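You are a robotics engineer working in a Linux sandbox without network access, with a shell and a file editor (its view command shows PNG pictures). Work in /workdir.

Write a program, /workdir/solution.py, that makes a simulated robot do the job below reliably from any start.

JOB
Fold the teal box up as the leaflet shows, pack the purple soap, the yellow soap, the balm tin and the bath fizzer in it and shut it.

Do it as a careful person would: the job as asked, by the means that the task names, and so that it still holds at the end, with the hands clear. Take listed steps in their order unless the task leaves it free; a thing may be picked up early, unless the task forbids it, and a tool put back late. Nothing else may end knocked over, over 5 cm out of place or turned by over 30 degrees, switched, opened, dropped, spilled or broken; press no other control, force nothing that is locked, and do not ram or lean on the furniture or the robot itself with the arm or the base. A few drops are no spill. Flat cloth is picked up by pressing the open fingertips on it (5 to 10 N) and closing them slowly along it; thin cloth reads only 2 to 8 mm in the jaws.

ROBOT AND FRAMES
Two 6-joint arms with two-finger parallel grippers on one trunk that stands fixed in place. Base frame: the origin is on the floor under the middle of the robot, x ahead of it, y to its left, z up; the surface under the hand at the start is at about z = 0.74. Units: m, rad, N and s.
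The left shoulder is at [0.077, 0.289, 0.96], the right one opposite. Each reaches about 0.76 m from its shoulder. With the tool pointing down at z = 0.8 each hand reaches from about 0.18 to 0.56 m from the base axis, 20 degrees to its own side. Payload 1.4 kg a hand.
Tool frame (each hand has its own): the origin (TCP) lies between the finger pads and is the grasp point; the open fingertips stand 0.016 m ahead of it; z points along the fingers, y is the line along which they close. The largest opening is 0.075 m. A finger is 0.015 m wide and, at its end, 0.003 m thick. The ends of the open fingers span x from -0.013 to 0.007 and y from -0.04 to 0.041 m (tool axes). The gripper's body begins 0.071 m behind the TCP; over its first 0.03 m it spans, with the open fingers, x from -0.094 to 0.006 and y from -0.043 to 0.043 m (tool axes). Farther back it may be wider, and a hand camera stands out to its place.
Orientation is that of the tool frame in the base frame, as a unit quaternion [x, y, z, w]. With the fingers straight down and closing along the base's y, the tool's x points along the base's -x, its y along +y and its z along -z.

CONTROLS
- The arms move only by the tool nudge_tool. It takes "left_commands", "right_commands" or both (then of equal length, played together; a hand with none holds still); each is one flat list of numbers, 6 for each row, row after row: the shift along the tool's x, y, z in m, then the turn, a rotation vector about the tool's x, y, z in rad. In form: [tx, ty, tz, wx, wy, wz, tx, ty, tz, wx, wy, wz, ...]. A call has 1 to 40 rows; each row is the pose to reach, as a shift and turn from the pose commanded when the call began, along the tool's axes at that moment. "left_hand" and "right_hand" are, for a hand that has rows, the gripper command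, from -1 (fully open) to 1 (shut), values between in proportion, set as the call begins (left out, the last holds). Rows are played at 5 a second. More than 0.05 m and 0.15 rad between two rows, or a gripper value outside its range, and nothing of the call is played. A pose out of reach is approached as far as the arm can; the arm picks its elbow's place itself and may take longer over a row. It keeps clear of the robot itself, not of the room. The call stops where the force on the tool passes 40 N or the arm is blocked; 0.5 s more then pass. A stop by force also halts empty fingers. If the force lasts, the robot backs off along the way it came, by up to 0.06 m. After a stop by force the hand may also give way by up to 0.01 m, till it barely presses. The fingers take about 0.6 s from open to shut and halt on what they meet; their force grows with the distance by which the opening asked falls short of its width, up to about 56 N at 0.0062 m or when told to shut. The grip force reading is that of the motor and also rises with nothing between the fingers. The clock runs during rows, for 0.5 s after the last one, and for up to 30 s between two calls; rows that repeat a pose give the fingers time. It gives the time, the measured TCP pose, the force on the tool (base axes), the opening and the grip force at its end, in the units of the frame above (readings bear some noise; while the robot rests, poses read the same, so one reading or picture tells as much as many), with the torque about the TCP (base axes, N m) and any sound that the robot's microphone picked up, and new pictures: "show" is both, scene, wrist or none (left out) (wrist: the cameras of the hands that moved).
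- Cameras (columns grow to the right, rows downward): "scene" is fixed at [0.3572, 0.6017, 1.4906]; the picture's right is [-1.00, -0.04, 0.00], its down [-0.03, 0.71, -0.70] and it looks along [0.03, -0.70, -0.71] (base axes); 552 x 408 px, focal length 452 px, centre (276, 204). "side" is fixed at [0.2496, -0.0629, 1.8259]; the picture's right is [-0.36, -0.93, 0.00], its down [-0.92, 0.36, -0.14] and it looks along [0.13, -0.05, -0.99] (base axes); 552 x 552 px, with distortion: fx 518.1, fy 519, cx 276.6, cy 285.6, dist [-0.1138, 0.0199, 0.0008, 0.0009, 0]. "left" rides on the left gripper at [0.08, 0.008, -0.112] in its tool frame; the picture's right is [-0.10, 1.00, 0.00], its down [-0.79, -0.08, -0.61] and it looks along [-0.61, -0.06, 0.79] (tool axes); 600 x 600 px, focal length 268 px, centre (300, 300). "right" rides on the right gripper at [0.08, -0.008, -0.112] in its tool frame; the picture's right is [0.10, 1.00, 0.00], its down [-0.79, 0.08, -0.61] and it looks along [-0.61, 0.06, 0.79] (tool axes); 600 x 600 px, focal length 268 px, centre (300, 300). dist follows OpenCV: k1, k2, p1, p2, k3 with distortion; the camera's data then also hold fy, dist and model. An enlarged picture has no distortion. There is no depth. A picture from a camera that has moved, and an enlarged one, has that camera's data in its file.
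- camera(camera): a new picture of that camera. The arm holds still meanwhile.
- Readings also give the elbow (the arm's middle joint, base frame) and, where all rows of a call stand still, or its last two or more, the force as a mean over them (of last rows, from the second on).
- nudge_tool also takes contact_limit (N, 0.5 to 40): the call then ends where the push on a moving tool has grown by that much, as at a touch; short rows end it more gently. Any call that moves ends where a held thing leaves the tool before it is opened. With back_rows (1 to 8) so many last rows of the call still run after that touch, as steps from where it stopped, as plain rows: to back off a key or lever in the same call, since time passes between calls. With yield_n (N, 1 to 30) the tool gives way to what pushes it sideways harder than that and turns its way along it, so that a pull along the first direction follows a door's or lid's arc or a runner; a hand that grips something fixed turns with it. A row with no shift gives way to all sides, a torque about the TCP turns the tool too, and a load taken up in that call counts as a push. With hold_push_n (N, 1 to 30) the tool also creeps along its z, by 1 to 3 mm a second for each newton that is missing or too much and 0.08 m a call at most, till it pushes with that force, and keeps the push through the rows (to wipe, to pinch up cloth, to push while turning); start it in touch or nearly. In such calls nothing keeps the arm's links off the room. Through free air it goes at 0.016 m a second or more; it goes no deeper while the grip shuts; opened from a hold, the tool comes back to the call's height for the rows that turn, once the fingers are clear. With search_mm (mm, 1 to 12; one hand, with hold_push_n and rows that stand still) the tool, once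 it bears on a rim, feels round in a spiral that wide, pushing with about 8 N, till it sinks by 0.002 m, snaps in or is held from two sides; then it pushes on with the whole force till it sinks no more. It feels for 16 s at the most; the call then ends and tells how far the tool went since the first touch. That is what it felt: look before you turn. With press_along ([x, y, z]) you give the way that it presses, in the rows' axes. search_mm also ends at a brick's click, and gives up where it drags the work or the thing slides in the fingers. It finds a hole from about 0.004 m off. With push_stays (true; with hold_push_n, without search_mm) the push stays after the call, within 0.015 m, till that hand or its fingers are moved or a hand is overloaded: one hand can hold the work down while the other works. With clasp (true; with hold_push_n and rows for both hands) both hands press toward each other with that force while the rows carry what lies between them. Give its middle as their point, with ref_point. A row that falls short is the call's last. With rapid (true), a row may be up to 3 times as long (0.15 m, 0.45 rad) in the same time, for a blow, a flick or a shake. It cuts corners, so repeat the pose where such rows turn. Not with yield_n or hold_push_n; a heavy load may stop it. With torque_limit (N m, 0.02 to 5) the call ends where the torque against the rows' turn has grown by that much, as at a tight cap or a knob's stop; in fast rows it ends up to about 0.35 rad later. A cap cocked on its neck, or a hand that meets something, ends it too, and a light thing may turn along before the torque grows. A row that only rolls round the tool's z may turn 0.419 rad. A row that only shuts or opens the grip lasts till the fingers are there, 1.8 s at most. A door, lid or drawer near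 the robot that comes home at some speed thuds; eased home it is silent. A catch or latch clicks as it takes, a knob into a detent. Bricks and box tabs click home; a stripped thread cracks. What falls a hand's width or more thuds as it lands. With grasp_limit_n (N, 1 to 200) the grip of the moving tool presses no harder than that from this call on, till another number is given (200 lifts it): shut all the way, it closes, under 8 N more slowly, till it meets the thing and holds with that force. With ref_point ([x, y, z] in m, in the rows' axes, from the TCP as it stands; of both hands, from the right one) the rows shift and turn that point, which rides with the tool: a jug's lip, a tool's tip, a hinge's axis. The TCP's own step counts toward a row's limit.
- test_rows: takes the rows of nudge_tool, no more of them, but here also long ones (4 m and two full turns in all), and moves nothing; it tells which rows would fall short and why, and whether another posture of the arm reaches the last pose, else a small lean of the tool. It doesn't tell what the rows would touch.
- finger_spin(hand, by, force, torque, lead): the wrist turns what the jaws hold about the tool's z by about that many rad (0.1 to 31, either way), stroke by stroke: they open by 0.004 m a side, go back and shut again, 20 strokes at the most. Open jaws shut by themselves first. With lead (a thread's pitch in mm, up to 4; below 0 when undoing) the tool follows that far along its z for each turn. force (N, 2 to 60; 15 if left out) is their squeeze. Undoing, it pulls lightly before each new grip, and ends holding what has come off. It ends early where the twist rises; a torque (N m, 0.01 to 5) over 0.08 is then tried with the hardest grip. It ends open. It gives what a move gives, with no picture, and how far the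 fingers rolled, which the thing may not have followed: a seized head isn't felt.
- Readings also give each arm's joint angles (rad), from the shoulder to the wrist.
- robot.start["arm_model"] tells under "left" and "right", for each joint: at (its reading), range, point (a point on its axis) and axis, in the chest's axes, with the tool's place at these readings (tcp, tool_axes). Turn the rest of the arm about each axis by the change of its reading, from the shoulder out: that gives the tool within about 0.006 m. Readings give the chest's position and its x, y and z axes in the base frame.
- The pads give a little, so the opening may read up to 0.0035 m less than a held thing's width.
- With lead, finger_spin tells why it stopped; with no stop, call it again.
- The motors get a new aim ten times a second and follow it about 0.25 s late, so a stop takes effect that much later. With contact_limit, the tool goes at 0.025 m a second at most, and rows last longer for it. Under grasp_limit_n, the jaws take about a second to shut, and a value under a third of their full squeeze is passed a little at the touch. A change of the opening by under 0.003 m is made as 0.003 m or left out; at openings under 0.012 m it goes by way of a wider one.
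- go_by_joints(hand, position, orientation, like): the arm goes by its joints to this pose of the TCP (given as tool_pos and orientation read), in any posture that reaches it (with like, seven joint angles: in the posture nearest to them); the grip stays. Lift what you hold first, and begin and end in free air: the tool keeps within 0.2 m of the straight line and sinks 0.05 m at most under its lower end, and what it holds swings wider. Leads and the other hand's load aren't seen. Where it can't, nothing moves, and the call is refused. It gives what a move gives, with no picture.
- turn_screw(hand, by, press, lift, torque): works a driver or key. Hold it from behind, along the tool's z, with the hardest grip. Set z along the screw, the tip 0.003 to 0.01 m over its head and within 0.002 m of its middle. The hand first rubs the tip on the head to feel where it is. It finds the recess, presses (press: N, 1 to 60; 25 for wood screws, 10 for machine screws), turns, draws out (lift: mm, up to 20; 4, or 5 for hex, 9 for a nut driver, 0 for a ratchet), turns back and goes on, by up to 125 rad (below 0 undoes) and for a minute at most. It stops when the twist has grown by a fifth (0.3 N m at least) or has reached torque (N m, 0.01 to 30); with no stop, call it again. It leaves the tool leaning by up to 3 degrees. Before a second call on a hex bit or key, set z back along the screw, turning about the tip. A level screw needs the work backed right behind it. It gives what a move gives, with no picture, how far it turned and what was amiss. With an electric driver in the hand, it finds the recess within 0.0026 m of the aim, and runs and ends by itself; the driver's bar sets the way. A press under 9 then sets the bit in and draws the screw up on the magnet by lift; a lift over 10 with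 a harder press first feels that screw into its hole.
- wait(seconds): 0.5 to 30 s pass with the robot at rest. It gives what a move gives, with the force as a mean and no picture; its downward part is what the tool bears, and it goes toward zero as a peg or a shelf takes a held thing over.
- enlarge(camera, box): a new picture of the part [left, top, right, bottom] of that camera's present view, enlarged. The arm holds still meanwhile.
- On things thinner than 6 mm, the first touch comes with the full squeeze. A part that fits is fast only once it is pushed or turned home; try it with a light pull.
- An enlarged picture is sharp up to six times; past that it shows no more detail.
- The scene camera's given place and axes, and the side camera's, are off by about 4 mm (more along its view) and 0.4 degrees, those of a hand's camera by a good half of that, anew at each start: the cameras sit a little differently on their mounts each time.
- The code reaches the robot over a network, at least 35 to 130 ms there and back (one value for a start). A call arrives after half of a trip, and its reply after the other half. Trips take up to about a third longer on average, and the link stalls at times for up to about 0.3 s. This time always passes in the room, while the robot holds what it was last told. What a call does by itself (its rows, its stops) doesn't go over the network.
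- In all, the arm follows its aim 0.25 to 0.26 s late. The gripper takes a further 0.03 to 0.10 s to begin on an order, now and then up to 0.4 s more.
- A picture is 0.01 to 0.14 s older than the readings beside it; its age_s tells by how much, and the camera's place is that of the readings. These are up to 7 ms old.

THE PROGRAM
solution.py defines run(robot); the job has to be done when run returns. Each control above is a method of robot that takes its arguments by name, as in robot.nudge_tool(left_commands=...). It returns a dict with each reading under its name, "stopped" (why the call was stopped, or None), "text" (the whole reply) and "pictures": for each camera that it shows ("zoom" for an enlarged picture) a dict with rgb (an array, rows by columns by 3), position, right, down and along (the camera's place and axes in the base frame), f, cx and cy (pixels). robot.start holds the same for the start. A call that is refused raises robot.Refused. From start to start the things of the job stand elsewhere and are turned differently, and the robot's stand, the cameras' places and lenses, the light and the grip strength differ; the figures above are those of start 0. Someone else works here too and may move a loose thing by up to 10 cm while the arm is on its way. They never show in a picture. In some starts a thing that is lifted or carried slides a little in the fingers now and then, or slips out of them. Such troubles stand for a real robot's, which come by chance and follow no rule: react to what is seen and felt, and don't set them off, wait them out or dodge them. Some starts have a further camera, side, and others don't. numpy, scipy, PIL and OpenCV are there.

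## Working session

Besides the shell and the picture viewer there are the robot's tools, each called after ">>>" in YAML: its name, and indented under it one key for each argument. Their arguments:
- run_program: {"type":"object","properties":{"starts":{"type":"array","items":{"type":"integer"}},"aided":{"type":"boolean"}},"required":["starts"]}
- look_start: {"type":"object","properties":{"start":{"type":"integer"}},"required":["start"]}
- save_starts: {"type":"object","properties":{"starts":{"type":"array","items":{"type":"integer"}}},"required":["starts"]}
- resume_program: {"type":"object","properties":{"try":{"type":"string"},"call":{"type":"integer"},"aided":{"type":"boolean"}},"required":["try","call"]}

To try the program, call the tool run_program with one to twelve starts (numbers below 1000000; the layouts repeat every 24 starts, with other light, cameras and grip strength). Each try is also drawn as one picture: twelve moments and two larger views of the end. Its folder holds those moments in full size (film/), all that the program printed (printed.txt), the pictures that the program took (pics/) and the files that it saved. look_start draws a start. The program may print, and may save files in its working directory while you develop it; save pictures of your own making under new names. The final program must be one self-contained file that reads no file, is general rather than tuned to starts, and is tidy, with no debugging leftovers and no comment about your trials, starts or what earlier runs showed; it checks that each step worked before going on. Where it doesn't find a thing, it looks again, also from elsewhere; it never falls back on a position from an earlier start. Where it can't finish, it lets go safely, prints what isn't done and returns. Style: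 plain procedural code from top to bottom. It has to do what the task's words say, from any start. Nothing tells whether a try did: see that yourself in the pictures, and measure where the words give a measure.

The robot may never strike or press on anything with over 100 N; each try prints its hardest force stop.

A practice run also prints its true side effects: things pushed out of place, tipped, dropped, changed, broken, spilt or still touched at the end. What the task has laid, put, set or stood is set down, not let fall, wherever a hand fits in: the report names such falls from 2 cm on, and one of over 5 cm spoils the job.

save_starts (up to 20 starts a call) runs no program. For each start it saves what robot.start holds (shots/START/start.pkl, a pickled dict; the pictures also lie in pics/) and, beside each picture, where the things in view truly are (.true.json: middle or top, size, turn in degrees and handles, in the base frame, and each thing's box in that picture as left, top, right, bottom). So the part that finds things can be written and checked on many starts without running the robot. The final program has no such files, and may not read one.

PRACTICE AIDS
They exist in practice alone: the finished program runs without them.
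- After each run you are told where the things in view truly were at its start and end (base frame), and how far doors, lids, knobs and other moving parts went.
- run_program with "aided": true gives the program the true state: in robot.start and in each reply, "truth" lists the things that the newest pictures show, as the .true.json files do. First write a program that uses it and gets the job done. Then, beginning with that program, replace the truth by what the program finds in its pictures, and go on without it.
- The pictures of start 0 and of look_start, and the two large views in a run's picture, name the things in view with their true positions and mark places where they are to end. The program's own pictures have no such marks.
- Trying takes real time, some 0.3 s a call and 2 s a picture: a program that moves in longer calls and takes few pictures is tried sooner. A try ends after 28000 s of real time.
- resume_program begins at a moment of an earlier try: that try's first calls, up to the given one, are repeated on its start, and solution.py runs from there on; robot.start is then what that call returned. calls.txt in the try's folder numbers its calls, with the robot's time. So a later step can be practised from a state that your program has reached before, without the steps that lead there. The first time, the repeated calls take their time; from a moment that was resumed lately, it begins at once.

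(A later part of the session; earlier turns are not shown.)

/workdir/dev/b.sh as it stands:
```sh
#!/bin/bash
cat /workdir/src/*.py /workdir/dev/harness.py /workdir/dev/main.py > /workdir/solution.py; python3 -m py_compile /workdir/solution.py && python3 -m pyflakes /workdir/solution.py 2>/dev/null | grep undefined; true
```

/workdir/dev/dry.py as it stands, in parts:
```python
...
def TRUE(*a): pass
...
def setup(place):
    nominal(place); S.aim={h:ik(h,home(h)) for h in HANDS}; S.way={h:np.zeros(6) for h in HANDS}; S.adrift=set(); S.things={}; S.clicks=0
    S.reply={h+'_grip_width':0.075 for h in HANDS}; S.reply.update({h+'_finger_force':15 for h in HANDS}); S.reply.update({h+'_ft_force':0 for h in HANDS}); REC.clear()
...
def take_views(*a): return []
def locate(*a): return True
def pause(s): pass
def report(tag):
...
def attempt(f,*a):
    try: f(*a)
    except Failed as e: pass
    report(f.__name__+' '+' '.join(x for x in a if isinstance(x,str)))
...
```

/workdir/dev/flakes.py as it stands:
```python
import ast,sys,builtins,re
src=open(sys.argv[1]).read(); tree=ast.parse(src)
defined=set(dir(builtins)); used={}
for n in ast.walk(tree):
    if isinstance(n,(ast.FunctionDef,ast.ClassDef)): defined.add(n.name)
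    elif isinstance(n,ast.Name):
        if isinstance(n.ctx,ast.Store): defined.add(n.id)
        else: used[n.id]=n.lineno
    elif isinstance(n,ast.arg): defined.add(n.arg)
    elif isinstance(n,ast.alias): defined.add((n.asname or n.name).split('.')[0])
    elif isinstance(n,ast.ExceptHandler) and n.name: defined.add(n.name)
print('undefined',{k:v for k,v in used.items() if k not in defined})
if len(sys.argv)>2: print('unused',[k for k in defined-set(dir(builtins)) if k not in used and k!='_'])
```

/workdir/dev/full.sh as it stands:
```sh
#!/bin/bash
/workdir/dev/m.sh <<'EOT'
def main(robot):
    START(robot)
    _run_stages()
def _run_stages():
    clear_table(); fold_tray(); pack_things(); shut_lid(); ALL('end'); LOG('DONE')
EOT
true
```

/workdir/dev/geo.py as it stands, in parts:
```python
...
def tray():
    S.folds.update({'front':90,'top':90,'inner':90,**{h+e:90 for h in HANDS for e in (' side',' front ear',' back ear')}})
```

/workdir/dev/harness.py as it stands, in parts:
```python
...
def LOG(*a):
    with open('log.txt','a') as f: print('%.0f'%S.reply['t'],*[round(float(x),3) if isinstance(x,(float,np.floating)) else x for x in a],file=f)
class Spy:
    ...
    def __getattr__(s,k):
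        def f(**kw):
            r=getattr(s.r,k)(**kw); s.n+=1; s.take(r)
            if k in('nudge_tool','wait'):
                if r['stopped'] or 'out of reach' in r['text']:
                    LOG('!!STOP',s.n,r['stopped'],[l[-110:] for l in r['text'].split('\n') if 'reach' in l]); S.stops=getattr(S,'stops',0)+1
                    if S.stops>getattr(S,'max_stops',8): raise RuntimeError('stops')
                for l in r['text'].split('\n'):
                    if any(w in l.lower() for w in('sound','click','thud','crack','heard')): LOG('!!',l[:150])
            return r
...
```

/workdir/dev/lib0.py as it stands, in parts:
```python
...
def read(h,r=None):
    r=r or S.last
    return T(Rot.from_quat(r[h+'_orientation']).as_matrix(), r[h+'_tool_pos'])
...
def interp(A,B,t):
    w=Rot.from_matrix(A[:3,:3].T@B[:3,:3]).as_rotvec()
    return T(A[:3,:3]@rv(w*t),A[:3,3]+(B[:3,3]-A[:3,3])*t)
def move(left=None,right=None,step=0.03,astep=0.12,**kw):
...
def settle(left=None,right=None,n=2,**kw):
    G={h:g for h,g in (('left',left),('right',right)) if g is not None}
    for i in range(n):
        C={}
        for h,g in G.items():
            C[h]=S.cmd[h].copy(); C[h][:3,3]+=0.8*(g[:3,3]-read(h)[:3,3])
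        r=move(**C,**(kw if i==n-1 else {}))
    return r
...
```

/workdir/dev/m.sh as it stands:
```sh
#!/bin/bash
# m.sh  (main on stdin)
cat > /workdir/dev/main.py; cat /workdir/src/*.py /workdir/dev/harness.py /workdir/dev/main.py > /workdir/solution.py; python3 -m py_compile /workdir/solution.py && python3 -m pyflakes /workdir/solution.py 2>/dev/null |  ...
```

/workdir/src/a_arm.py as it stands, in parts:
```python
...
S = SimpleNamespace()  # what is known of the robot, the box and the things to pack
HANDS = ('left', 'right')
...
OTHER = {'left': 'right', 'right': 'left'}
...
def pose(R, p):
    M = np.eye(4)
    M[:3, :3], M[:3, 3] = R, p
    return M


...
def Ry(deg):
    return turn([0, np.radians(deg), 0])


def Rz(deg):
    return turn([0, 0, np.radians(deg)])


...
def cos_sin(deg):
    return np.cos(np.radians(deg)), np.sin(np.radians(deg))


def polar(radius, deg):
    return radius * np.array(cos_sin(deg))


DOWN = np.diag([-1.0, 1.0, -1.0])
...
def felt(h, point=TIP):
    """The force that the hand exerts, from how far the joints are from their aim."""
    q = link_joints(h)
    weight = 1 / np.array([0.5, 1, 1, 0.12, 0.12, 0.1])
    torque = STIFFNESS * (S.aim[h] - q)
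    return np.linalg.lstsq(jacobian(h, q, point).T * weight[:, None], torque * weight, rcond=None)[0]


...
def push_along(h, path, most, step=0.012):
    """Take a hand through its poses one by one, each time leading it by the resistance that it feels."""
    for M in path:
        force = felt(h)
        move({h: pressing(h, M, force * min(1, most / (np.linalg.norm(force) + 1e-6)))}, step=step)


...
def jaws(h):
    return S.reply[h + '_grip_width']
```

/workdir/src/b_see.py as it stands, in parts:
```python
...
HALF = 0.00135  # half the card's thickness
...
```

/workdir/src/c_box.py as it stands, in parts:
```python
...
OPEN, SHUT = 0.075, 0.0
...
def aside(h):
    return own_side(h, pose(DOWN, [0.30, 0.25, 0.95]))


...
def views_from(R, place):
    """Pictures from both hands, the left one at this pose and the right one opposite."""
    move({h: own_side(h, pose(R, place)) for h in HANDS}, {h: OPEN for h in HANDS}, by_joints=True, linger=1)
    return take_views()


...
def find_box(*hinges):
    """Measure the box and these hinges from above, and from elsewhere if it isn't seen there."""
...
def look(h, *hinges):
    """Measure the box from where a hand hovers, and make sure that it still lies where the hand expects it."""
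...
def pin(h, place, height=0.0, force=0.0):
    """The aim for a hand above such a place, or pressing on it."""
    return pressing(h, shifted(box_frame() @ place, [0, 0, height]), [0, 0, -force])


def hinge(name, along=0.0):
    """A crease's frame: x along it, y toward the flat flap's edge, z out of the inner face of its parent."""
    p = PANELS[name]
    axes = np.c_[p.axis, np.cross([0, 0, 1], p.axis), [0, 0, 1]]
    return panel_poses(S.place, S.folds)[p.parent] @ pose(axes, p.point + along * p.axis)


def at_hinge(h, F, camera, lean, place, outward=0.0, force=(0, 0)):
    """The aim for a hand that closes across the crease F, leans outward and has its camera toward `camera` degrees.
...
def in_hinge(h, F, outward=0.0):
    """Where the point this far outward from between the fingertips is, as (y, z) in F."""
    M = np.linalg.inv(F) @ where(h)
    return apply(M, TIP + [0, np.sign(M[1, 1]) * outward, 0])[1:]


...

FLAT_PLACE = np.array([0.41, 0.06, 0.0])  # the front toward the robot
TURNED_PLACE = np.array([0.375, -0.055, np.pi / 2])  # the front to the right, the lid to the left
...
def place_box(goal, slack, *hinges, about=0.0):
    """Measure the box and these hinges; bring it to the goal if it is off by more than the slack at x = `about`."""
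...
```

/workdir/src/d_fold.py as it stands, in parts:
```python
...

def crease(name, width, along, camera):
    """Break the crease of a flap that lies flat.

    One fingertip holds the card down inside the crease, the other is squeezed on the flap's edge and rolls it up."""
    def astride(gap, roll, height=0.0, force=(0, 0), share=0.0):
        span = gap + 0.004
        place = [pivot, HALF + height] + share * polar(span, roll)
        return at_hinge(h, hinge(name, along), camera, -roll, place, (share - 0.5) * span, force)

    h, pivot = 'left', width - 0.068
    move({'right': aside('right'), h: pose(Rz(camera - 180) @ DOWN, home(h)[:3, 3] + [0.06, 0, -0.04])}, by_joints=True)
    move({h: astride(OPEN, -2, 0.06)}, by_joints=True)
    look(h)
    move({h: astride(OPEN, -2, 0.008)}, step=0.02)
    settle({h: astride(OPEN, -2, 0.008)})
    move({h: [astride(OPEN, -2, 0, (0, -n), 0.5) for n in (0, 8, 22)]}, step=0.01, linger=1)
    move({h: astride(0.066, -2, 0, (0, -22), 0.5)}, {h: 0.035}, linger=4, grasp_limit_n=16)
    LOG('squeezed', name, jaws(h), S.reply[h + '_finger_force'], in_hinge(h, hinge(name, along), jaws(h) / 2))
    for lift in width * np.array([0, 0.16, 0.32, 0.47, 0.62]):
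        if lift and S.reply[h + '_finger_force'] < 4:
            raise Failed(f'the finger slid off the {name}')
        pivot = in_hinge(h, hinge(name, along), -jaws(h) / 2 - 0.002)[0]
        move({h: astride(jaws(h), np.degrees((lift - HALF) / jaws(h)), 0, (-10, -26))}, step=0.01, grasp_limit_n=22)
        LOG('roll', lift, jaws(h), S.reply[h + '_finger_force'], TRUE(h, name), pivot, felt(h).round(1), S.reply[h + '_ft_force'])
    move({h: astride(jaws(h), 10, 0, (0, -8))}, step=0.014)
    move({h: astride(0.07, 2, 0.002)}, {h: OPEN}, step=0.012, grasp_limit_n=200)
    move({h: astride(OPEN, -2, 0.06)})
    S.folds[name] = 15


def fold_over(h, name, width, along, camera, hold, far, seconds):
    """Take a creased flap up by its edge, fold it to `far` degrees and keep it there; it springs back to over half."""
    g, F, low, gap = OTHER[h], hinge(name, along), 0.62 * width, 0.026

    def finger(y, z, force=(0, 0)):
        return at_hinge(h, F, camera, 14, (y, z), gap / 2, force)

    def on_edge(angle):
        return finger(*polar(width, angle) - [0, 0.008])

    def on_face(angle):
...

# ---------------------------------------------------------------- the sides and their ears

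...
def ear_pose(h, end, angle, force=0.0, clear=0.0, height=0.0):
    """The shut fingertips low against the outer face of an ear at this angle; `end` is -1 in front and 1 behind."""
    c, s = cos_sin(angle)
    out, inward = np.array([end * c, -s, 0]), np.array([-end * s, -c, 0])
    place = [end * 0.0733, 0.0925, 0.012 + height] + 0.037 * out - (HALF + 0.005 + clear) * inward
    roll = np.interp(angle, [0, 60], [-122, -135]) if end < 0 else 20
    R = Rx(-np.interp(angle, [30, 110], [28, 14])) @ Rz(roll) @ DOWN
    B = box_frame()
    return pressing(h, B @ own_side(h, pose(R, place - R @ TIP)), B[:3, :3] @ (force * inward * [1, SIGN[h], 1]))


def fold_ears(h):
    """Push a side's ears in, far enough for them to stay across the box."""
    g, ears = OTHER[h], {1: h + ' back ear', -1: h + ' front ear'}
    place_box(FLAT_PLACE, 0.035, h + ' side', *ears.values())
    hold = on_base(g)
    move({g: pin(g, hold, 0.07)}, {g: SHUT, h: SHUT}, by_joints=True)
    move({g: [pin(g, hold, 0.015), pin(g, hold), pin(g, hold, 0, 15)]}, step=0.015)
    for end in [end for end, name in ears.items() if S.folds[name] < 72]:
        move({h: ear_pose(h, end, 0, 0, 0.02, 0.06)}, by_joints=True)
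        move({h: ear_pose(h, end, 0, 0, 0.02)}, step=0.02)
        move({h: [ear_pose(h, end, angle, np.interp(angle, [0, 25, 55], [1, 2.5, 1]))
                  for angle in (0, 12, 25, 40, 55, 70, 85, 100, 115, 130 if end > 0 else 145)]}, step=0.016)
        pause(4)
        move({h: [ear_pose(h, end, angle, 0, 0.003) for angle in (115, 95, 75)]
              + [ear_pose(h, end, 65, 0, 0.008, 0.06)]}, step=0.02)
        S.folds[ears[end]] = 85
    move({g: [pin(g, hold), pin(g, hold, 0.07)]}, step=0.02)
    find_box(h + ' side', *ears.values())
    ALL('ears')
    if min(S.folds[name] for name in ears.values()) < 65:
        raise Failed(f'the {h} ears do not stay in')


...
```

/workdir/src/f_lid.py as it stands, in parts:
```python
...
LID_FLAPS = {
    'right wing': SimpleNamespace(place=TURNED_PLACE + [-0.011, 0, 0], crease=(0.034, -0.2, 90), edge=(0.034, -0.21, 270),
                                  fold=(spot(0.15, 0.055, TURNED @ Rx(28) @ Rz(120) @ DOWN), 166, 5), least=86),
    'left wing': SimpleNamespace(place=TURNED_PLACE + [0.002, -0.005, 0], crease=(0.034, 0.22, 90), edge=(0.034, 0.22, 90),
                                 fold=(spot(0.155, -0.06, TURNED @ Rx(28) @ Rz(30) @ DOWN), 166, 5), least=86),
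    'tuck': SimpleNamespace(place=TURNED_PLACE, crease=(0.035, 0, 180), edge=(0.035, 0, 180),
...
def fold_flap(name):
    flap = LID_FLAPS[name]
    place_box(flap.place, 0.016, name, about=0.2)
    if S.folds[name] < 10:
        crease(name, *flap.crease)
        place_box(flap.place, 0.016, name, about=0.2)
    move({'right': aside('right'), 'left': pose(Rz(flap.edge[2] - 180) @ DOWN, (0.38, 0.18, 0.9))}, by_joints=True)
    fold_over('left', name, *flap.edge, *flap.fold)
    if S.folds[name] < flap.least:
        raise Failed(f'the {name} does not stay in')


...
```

```bash
cd /workdir; python3 - <<'EOF'
import re
p='src/d_fold.py'; s=open(p).read()
a=s.index('def crease(name'); b=s.index('# ---------------------------------------------------------------- the sides and their ears')
s=s[:a]+'''def crease(name, width, along, camera):
    """Break the crease of a flap that lies flat.

    One fingertip holds the card down inside the crease. The other is squeezed on the flap's edge and rolls it up,
    briskly, because it creeps off so thin an edge."""
    def astride(gap, roll, height=0.0, force=(0, 0), share=0.0):
        span = gap + 0.004
        place = [width - 0.068, HALF + height] + share * polar(span, roll)
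        return at_hinge(h, hinge(name, along), camera, -roll, place, (share - 0.5) * span, force)

    h = 'left'
    move({'right': aside('right'), h: pose(Rz(camera - 180) @ DOWN, (0.36, 0.14, 0.91))}, by_joints=True)
    move({h: astride(OPEN, -2, 0.06)}, by_joints=True)
    look(h)
    move({h: astride(OPEN, -2, 0.008)}, step=0.02)
    settle({h: astride(OPEN, -2, 0.008)})
    move({h: [astride(OPEN, -2, 0, (0, -n), 0.5) for n in (0, 8, 22)]}, step=0.01, linger=1)
    move({h: astride(0.066, -2, 0, (0, -22), 0.5)}, {h: 0.035}, linger=4, grasp_limit_n=16)
    LOG('squeezed', name, jaws(h), S.reply[h + '_finger_force'], in_hinge(h, hinge(name, along), jaws(h) / 2))
    move({h: [astride(jaws(h) - 0.005 * t, 620 * width * t - 2, 0, (-2, -24)) for t in (0.25, 0.5, 0.75, 1)]}, step=0.047)
    LOG('rolled', jaws(h), S.reply[h + '_finger_force'], TRUE(h, name))
    move({h: astride(0.064, 10, 0, (0, -8))}, step=0.014)
    move({h: astride(0.07, 2, 0.002)}, {h: OPEN}, step=0.012, grasp_limit_n=200)
    move({h: astride(OPEN, -2, 0.06)})
    LOG('creased', TRUE(h, name))
    S.folds[name] = 15


def fold_over(h, name, width, along, camera, hold, far, seconds):
    """Take a creased flap up by its edge, fold it to `far` degrees and keep it there; it springs back to over half."""
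    g, F, low, gap = OTHER[h], hinge(name, along), 0.62 * width, 0.026
    edge, top = polar(width, S.folds[name])
    level = max(0.0, top - 0.016)

    def finger(y, z, force=(0, 0)):
        return at_hinge(h, F, camera, 14, (y, z), gap / 2, force)

    def on_edge(angle):
        return finger(*polar(width, angle) - [0, 0.01])

    def on_face(angle, force=0.0):
        return finger(*polar(low, angle) + polar(HALF, angle - 90), polar(force, angle + 90))

    move({h: finger(edge + 0.011, 0.06), g: pin(g, hold, 0.07)}, {h: gap, g: SHUT}, by_joints=True)
    move({h: [finger(edge + 0.011, level + 0.012), finger(edge + 0.01, level)], g: [pin(g, hold, 0.012), pin(g, hold)]},
         step=0.018)
    move({h: finger(edge + 0.009, level, (0, -2.5)), g: pin(g, hold, 0, 26)}, step=0.012, linger=1)
    move({h: finger(edge - 0.001, level, (-3.5, -2.5))}, step=0.01, linger=1)
    LOG('at edge', name, in_hinge(h, F, gap / 2) - [edge, level], felt(h).round(1), TRUE(h, name))
    move({h: finger(edge - 0.004, level + 0.006, (-4, 0))}, step=0.008)
    push_along(h, [on_edge(a) for a in (42, 56, 70, 84) if a > S.folds[name] + 10], 13)
    for angle in [*np.linspace(100, far, 1 + int(np.ceil((far - 100) / 16))), far]:
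        move({h: on_face(angle, np.clip(felt(h) @ F[:3, 1:3] @ cos_sin(angle + 75), 0, 13))}, step=0.012)
    LOG('far', TRUE(h, name), in_hinge(h, F, 0.013), felt(h).round(1), felt(g).round(1))
    pause(seconds)
    S.folds[name] = 0.57 * far
    clear = polar(width, S.folds[name])[0] + 0.012
    move({h: [on_face(a) for a in np.linspace(far, S.folds[name], 4)[1:]] + [finger(clear, low), finger(clear, 0.06)],
          g: [pin(g, hold, 0, 26)] * 3 + [pin(g, hold), pin(g, hold, 0.05)]}, step=0.02)
    seen = locate(take_views(), [name])
    LOG('set', name, seen, S.folds[name], S.place, TRUE(h, name))
    if not seen:
        find_box(name)


'''+s[b:]
s=s.replace("if end < 0 else 20\n","if end < 0 else np.interp(angle, [0, 90], [-50, 20])\n")
s=s.replace("place_box(FLAT_PLACE, 0.035, h + ' side', *ears.values())","place_box(FLAT_PLACE, 0.025, h + ' side', *ears.values())")
open(p,'w').write(s)
p='src/c_box.py'; s=open(p).read()
s=s.replace("FLAT_PLACE = np.array([0.41, 0.06, 0.0])","FLAT_PLACE = np.array([0.385, 0.065, 0.0])")
open(p,'w').write(s)
p='dev/harness.py'; s=open(p).read()
s=s.replace("'crack','heard')","'crack','heard','leant')")
open(p,'w').write(s)
EOF
cat > /tmp/d2.py <<'EOF'
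exec(open('/workdir/dev/dry.py').read())
setup(FLAT_PLACE)
for h in HANDS: attempt(crease_side,h)
for h in HANDS: attempt(fold_side,h)
for h in HANDS: attempt(fold_ears,h)
S.folds.update({h+' side':75 for h in HANDS})
attempt(crease_front); tray()
for n in LID_FLAPS:
    attempt(fold_flap,n); move({'right':aside('right')},by_joints=True); report('aside'); attempt(find_box)
for R_, place in ((DOWN, (0.38, 0.30, 0.97)), (Ry(-30) @ DOWN, (0.52, 0.2, 0.95)),
                     (Rz(-60) @ DOWN, (0.33, 0.42, 0.94)), (Rz(-90) @ DOWN, (0.36, 0.12, 0.94)),
                     (Rz(40) @ Ry(-20) @ DOWN, (0.46, 0.36, 0.95)), (DOWN, (0.44, 0.12, 0.93)),
                     (DOWN, (0.30, 0.14, 0.95))):
    views_from(R_,place); report(str(place))
EOF
python3 /tmp/d2.py; cat src/bb_things.py
```

```text
crease_side left             reach   17 views_from:727       arms  138 views_from:727       body  122 crease:904           leaf  168 crease:892          
crease_side right            reach   17 views_from:727       arms   79 crease:904           body  112 crease:904           leaf   88 crease:897          
fold_side left               reach   17 views_from:727       arms   84 views_from:727       body  119 views_from:727       leaf  120 fold_over:924       
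fold_side right              reach   17 views_from:727       arms   90 fold_over:933        body  131 views_from:727       leaf   66 fold_over:925       
fold_ears left               reach   15 fold_ears:992        arms   74 views_from:727       body   41 views_from:727       leaf   91 views_from:727      
fold_ears right              reach   17 views_from:727       arms   67 views_from:727       body   42 views_from:727       leaf   35 fold_ears:991       
crease_front                 reach   16 grip_wall:805        arms   38 grip_wall:806        body   58 crease_front:1031    leaf   22 crease_front:1035   
fold_flap right wing         reach    3 fold_over:924        arms   79 fold_over:924        body   97 fold_over:938        leaf  134 fold_over:924       
aside                        reach   13 <module>:9           arms   82 <module>:9           body  110 <module>:9           leaf  130 <module>:9          
find_box                     reach   13 views_from:727       arms  138 views_from:727       body  148 views_from:727       leaf  168 views_from:727      
fold_flap left wing          reach   17 views_from:727       arms   55 fold_over:933        body   37 fold_over:925        leaf   77 fold_over:924       
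aside                        reach   18 <module>:9           arms   86 <module>:9           body   79 <module>:9           leaf   74 <module>:9          
find_box                     reach   17 views_from:727       arms  138 views_from:727       body   73 views_from:727       leaf  168 views_from:727      
fold_flap tuck               reach   17 views_from:727       arms   60 fold_over:933        body  128 views_from:727       leaf   96 fold_over:924       
aside                        reach   18 <module>:9           arms  120 <module>:9           body  133 <module>:9           leaf   92 <module>:9          
find_box                     reach   17 views_from:727       arms  138 views_from:727       body  131 views_from:727       leaf  168 views_from:727      
(0.38, 0.3, 0.97)            reach   10 views_from:727       arms  194 views_from:727       body  160 views_from:727       leaf  126 views_from:727      
(0.52, 0.2, 0.95)            reach   16 views_from:727       arms  278 views_from:727       body  211 views_from:727       leaf   28 views_from:727      
(0.33, 0.42, 0.94)           reach   20 views_from:727       arms  313 views_from:727       body  152 views_from:727       leaf   33 views_from:727      
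(0.36, 0.12, 0.94)           reach   16 views_from:727       arms   -6 views_from:727       body  166 views_from:727       leaf  113 views_from:727      
(0.46, 0.36, 0.95)           reach   17 views_from:727       arms   18 views_from:727       body  182 views_from:727       leaf   75 views_from:727      
(0.44, 0.12, 0.93)           reach    5 views_from:727       arms  113 views_from:727       body  232 views_from:727       leaf   27 views_from:727      
(0.3, 0.14, 0.95)            reach    7 views_from:727       arms  110 views_from:727       body  148 views_from:727       leaf   72 views_from:727      


# ---------------------------------------------------------------- the things to pack, in pictures

def outline(length, width, radius, heights):
    """Points round a thing with rounded corners, at these heights above its foot."""
    points = []
    for angle in np.arange(7.5, 360, 15):
        way = np.array(cos_sin(angle))
        points += [[*(np.sign(way) * [length / 2 - radius, width / 2 - radius] + radius * way), z] for z in heights]
    return np.array(points)


THINGS = {
    'purple soap': SimpleNamespace(width=0.042, long=True, seen=outline(0.0635, 0.0395, 0.004, (0.002, 0.021))),
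    'yellow soap': SimpleNamespace(width=0.042, long=True, seen=outline(0.0635, 0.0395, 0.004, (0.002, 0.021))),
    'balm tin': SimpleNamespace(width=0.043, long=False, seen=outline(0.043, 0.043, 0.0215, (0.02,))),
    'bath fizzer': SimpleNamespace(width=0.046, long=False, seen=outline(0.045, 0.045, 0.0225, (0.002, 0.023)))}
WAYS = np.array(cos_sin(np.arange(0, 360, 15)))


def colour_masks(view):
    """Where each thing's colour is in a view, and where there is bare table or card."""
    logs = np.log(view.rgb + 4)
    red, blue = logs[..., 0] - logs[..., 1], logs[..., 2] - logs[..., 1]
    green = view.rgb[..., 1]
    wood = (red > 0.1) & (red < 0.33) & (blue < -0.28) & (blue > -0.65) & (green > 30)
    card = view.teal > 0.08
    light = np.float32(wood * green + card * 1.3 * green)
    light = (cv2.blur(light, (91, 91)) + 1) / (cv2.blur(np.float32(wood | card), (91, 91)) + 0.01)
    return {'purple soap': (blue > 0.1) & (red > 0.08),
            'yellow soap': (blue < -0.78) & (green > 0.5 * light),
            'balm tin': (blue > -0.27) & (np.abs(red - 0.04) < 0.13) & (green > light),
            'bath fizzer': (red > 0.25) & (blue > -0.22) & (blue < 0.1) & (green > 0.4 * light),
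            'wood': wood, 'ground': wood | card}


def on_level(view, C, uv, z):
    """The point at this height that a pixel shows."""
    ray = C[:3, :3] @ [*(uv - view.centre) / view.f, 1]
    return C[:3, 3] + ray * (z - C[2, 3]) / min(ray[2], -0.01)


def fit_thing(view, C, name, hull):
    """The place (x, y, yaw) at which the thing has this outline in the view, and the misfit in metres."""
    start = on_level(view, C, hull.mean(0), TABLE + 0.015)
    scale = (start - C[:3, 3]) @ C[:3, 2] / view.f
    target = (hull @ WAYS).max(0)

    def misses(x):
        points = THINGS[name].seen @ turn([0, 0, x[2]]).T + [x[0], x[1], TABLE]
        return scale * ((project(view, C, points) @ WAYS).max(0) - target)

    x = min(([*start[:2], yaw] for yaw in np.arange(0, 3.1, 0.26)), key=lambda x: np.std(misses(x)))
    for _ in range(4):
        J = np.array([(misses(x + d) - misses(x)) / 1e-4 for d in 1e-4 * np.eye(3)]).T
        x = x - np.linalg.solve(J.T @ J + 1e-5 * np.eye(3), J.T @ misses(x))
    return x, np.sqrt(np.mean(misses(x) ** 2)), scale


def spot_things(views):
    """The best sighting of each thing that lies in full view on the table or the card."""
    best = {}
    for view in views:
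        C, masks = camera_pose(view), colour_masks(view)
        for name in THINGS:
            mask = cv2.morphologyEx(np.uint8(masks[name]), cv2.MORPH_CLOSE, np.ones((5, 5), np.uint8))
            for contour in cv2.findContours(mask, cv2.RETR_EXTERNAL, cv2.CHAIN_APPROX_SIMPLE)[0]:
                hull = cv2.convexHull(contour)
                if not 100 < cv2.contourArea(hull) < 30000 or hull.min() < 2 or hull.max() > len(mask) - 3:
                    continue
                hull = hull[:, 0] + 0.5
                place, misfit, scale = fit_thing(view, C, name, hull)
                ring = hull[(hull @ WAYS).argmax(0)] + WAYS.T * 0.007 / scale
                free = lookup(np.float32(masks['ground']), ring[None]).mean()
                doubt = misfit + 2 * scale + 0.008 * (1 - free)
                if misfit < 0.0023 and free > 0.75 and 0.1 < place[0] < 0.8 and doubt < best.get(name, [1])[0]:
                    best[name] = doubt, place
    return {name: place for name, (_, place) in best.items()}
```

```bash
cd /workdir; python3 - <<'EOF'
p='src/e_carry.py'; s=open(p).read()
s=s.replace("(0.52, 0.2, 0.95)","(0.49, 0.18, 0.95)").replace("(0.33, 0.42, 0.94)","(0.32, 0.42, 0.94)").replace("(0.36, 0.12, 0.94)","(0.36, 0.15, 0.94)").replace("(0.44, 0.12, 0.93)","(0.42, 0.12, 0.93)")
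open(p,'w').write(s)
p='src/f_lid.py'; s=open(p).read()
s=s.replace("""    fold_over('left', name, *flap.edge, *flap.fold)
""","""    fold_over('left', name, *flap.edge, *flap.fold)
    move({'right': aside('right')}, by_joints=True)
""")
open(p,'w').write(s)
EOF
for r in 091_start5 091_start8 106_start30 106_start4; do echo == $r; sed -n '1,/checkpoint cleared/p' runs/$r/log.txt | cut -c1-170; done; sed -n '/checkpoint lock_front/,/checkpoint packed/p' runs/106_start4/log.txt | cut -c1-170; dev/full.sh; python3 dev/flakes.py solution.py
```

```text
== 091_start5
44 gripped purple soap [0.2553 0.3022 2.8873] 15 165 180 0.0
44 !!FAILED park ['purple soap'] the purple soap is not between the fingers
52 !!UNSEEN purple soap
62 !!FAILED park ['purple soap'] the purple soap has been moved
76 gripped purple soap [0.2603 0.2344 3.0086] 15 172 180 0.042
81 down purple soap 0.042 [0.2898 0.4413 0.7518] [ 0.3 -0.2  1. ]
84 lies purple soap 0.004
97 gripped bath fizzer [ 0.2361 -0.2551  2.8291] 0 244 168 0.045
104 down bath fizzer 0.045 [ 0.3798 -0.3708  0.7516] [-0.2 -0.   0.8]
107 lies bath fizzer 0.005
121 gripped balm tin [0.509  0.1484 3.3418] 0 91 203 0.042
129 down balm tin 0.042 [0.3871 0.4404 0.7505] [ 0.1 -0.1  1.3]
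133 lies balm tin 0.005
135 == checkpoint cleared call 94
== 091_start8
40 gripped purple soap [0.2734 0.386  2.3049] 0 132 180 0.013
40 !!FAILED park ['purple soap'] the purple soap is not between the fingers
48 !!FAILED park ['purple soap'] the purple soap has been moved
61 gripped balm tin [0.3314 0.2651 3.0126] 0 173 203 0.042
64 down balm tin 0.042 [0.3881 0.4395 0.7528] [-0.2 -0.   0.4]
68 lies balm tin 0.004
80 gripped bath fizzer [ 0.257  -0.2042  2.966 ] 0 226 162 0.045
85 down bath fizzer 0.045 [ 0.2779 -0.3691  0.7516] [ 0.1 -0.2  1.7]
89 lies bath fizzer 0.003
102 gripped yellow soap [ 0.3189 -0.1211  1.3928] 0 260 180 0.042
108 down yellow soap 0.042 [ 0.3775 -0.3702  0.7523] [ 0.  -0.   0.7]
112 lies yellow soap 0.003
115 == checkpoint cleared call 73
== 106_start30
32 gripped bath fizzer [ 0.3195 -0.2469 -0.0403] 0 192 162 0.045
36 down bath fizzer 0.045 [ 0.2765 -0.3694  0.7514] [ 0.3 -0.1  2.1]
40 lies bath fizzer 0.002
51 gripped yellow soap [ 0.4327 -0.2384  2.0646] 0 118 180 0.042
56 down yellow soap 0.042 [ 0.3772 -0.3702  0.7505] [0.  0.  1.9]
60 lies yellow soap 0.003
70 gripped purple soap [0.3998 0.2182 2.9617] 0 170 180 0.042
70 !!STOP 54 stopped in row 8 (left hand): the held thing left the tool; the commanded pose is now the measured one []
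73 !!FAILED park ['purple soap'] a move was cut short
81 !!FAILED park ['purple soap'] the purple soap has been moved
93 gripped purple soap [0.3846 0.2619 2.9664] 0 170 180 0.042
98 down purple soap 0.042 [0.2876 0.4394 0.7516] [ 0.  -0.3  1.5]
102 lies purple soap 0.001
113 gripped balm tin [0.5961 0.2162 2.8004] -30 171 203 0.042
118 down balm tin 0.042 [0.3868 0.4387 0.7511] [-0.   0.1  0.4]
122 lies balm tin 0.006
125 == checkpoint cleared call 89
== 106_start4
36 gripped bath fizzer [ 0.4944 -0.4148 -0.211 ] 0 95 162 0.045
41 down bath fizzer 0.045 [ 0.276  -0.3697  0.7504] [0.5 0.4 2.8]
45 lies bath fizzer 0.006
56 gripped purple soap [0.3584 0.2963 0.5744] 0 213 180 0.042
59 down purple soap 0.042 [0.2858 0.4391 0.7522] [ 0.  -0.2  1.5]
63 lies purple soap 0.001
74 gripped yellow soap [ 0.5197 -0.2545  0.7463] -30 223 180 0.042
80 down yellow soap 0.042 [ 0.3746 -0.3705  0.7502] [-0.   0.2  0.8]
83 !!UNSEEN yellow soap
85 lies yellow soap inf
96 gripped balm tin [ 0.6141  0.1016 -0.145 ] -30 160 203 0.042
103 down balm tin 0.042 [0.3856 0.4395 0.7527] [ 0.8  0.2 -1.9]
108 lies balm tin 0.002
110 == checkpoint cleared call 75
576 == checkpoint lock_front call 405
578 found [ 0.3829 -0.0588  1.5784] {}
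582 !!FAILED pack ['yellow soap'] the yellow soap has been moved
588 found [ 0.383  -0.059   1.5775] {}
593 !!FAILED pack ['yellow soap'] the yellow soap has been moved
599 found [ 0.3831 -0.059   1.5773] {}
609 gripped yellow soap [ 0.3389 -0.4366 -0.032 ] 0 178 180 0.042
617 down yellow soap 0.042 [ 0.3391 -0.0779  0.7541] [ 0.6 -0.5  0.6]
621 lies yellow soap 0.003
622 found [ 0.3827 -0.059   1.5774] {}
632 gripped bath fizzer [ 0.2729 -0.3698  3.0587] 0 152 180 0.045
640 down bath fizzer 0.045 [ 0.4159 -0.0777  0.7554] [ 0.6 -0.2 -0.3]
643 lies bath fizzer 0.006
645 found [ 0.3828 -0.0592  1.578 ] {}
656 gripped purple soap [0.2892 0.4389 0.0018] 0 180 180 0.042
663 down purple soap 0.042 [ 0.3373 -0.028   0.7549] [0.  0.5 1.1]
667 lies purple soap 0.003
669 found [ 0.3827 -0.0588  1.5779] {}
680 gripped balm tin [0.3861 0.4391 2.8827] 0 203 180 0.042
687 down balm tin 0.042 [ 0.4177 -0.0256  0.7558] [-0.3 -0.1 -0.1]
691 lies balm tin 0.007
691 == checkpoint packed call 485
undefined {}
```

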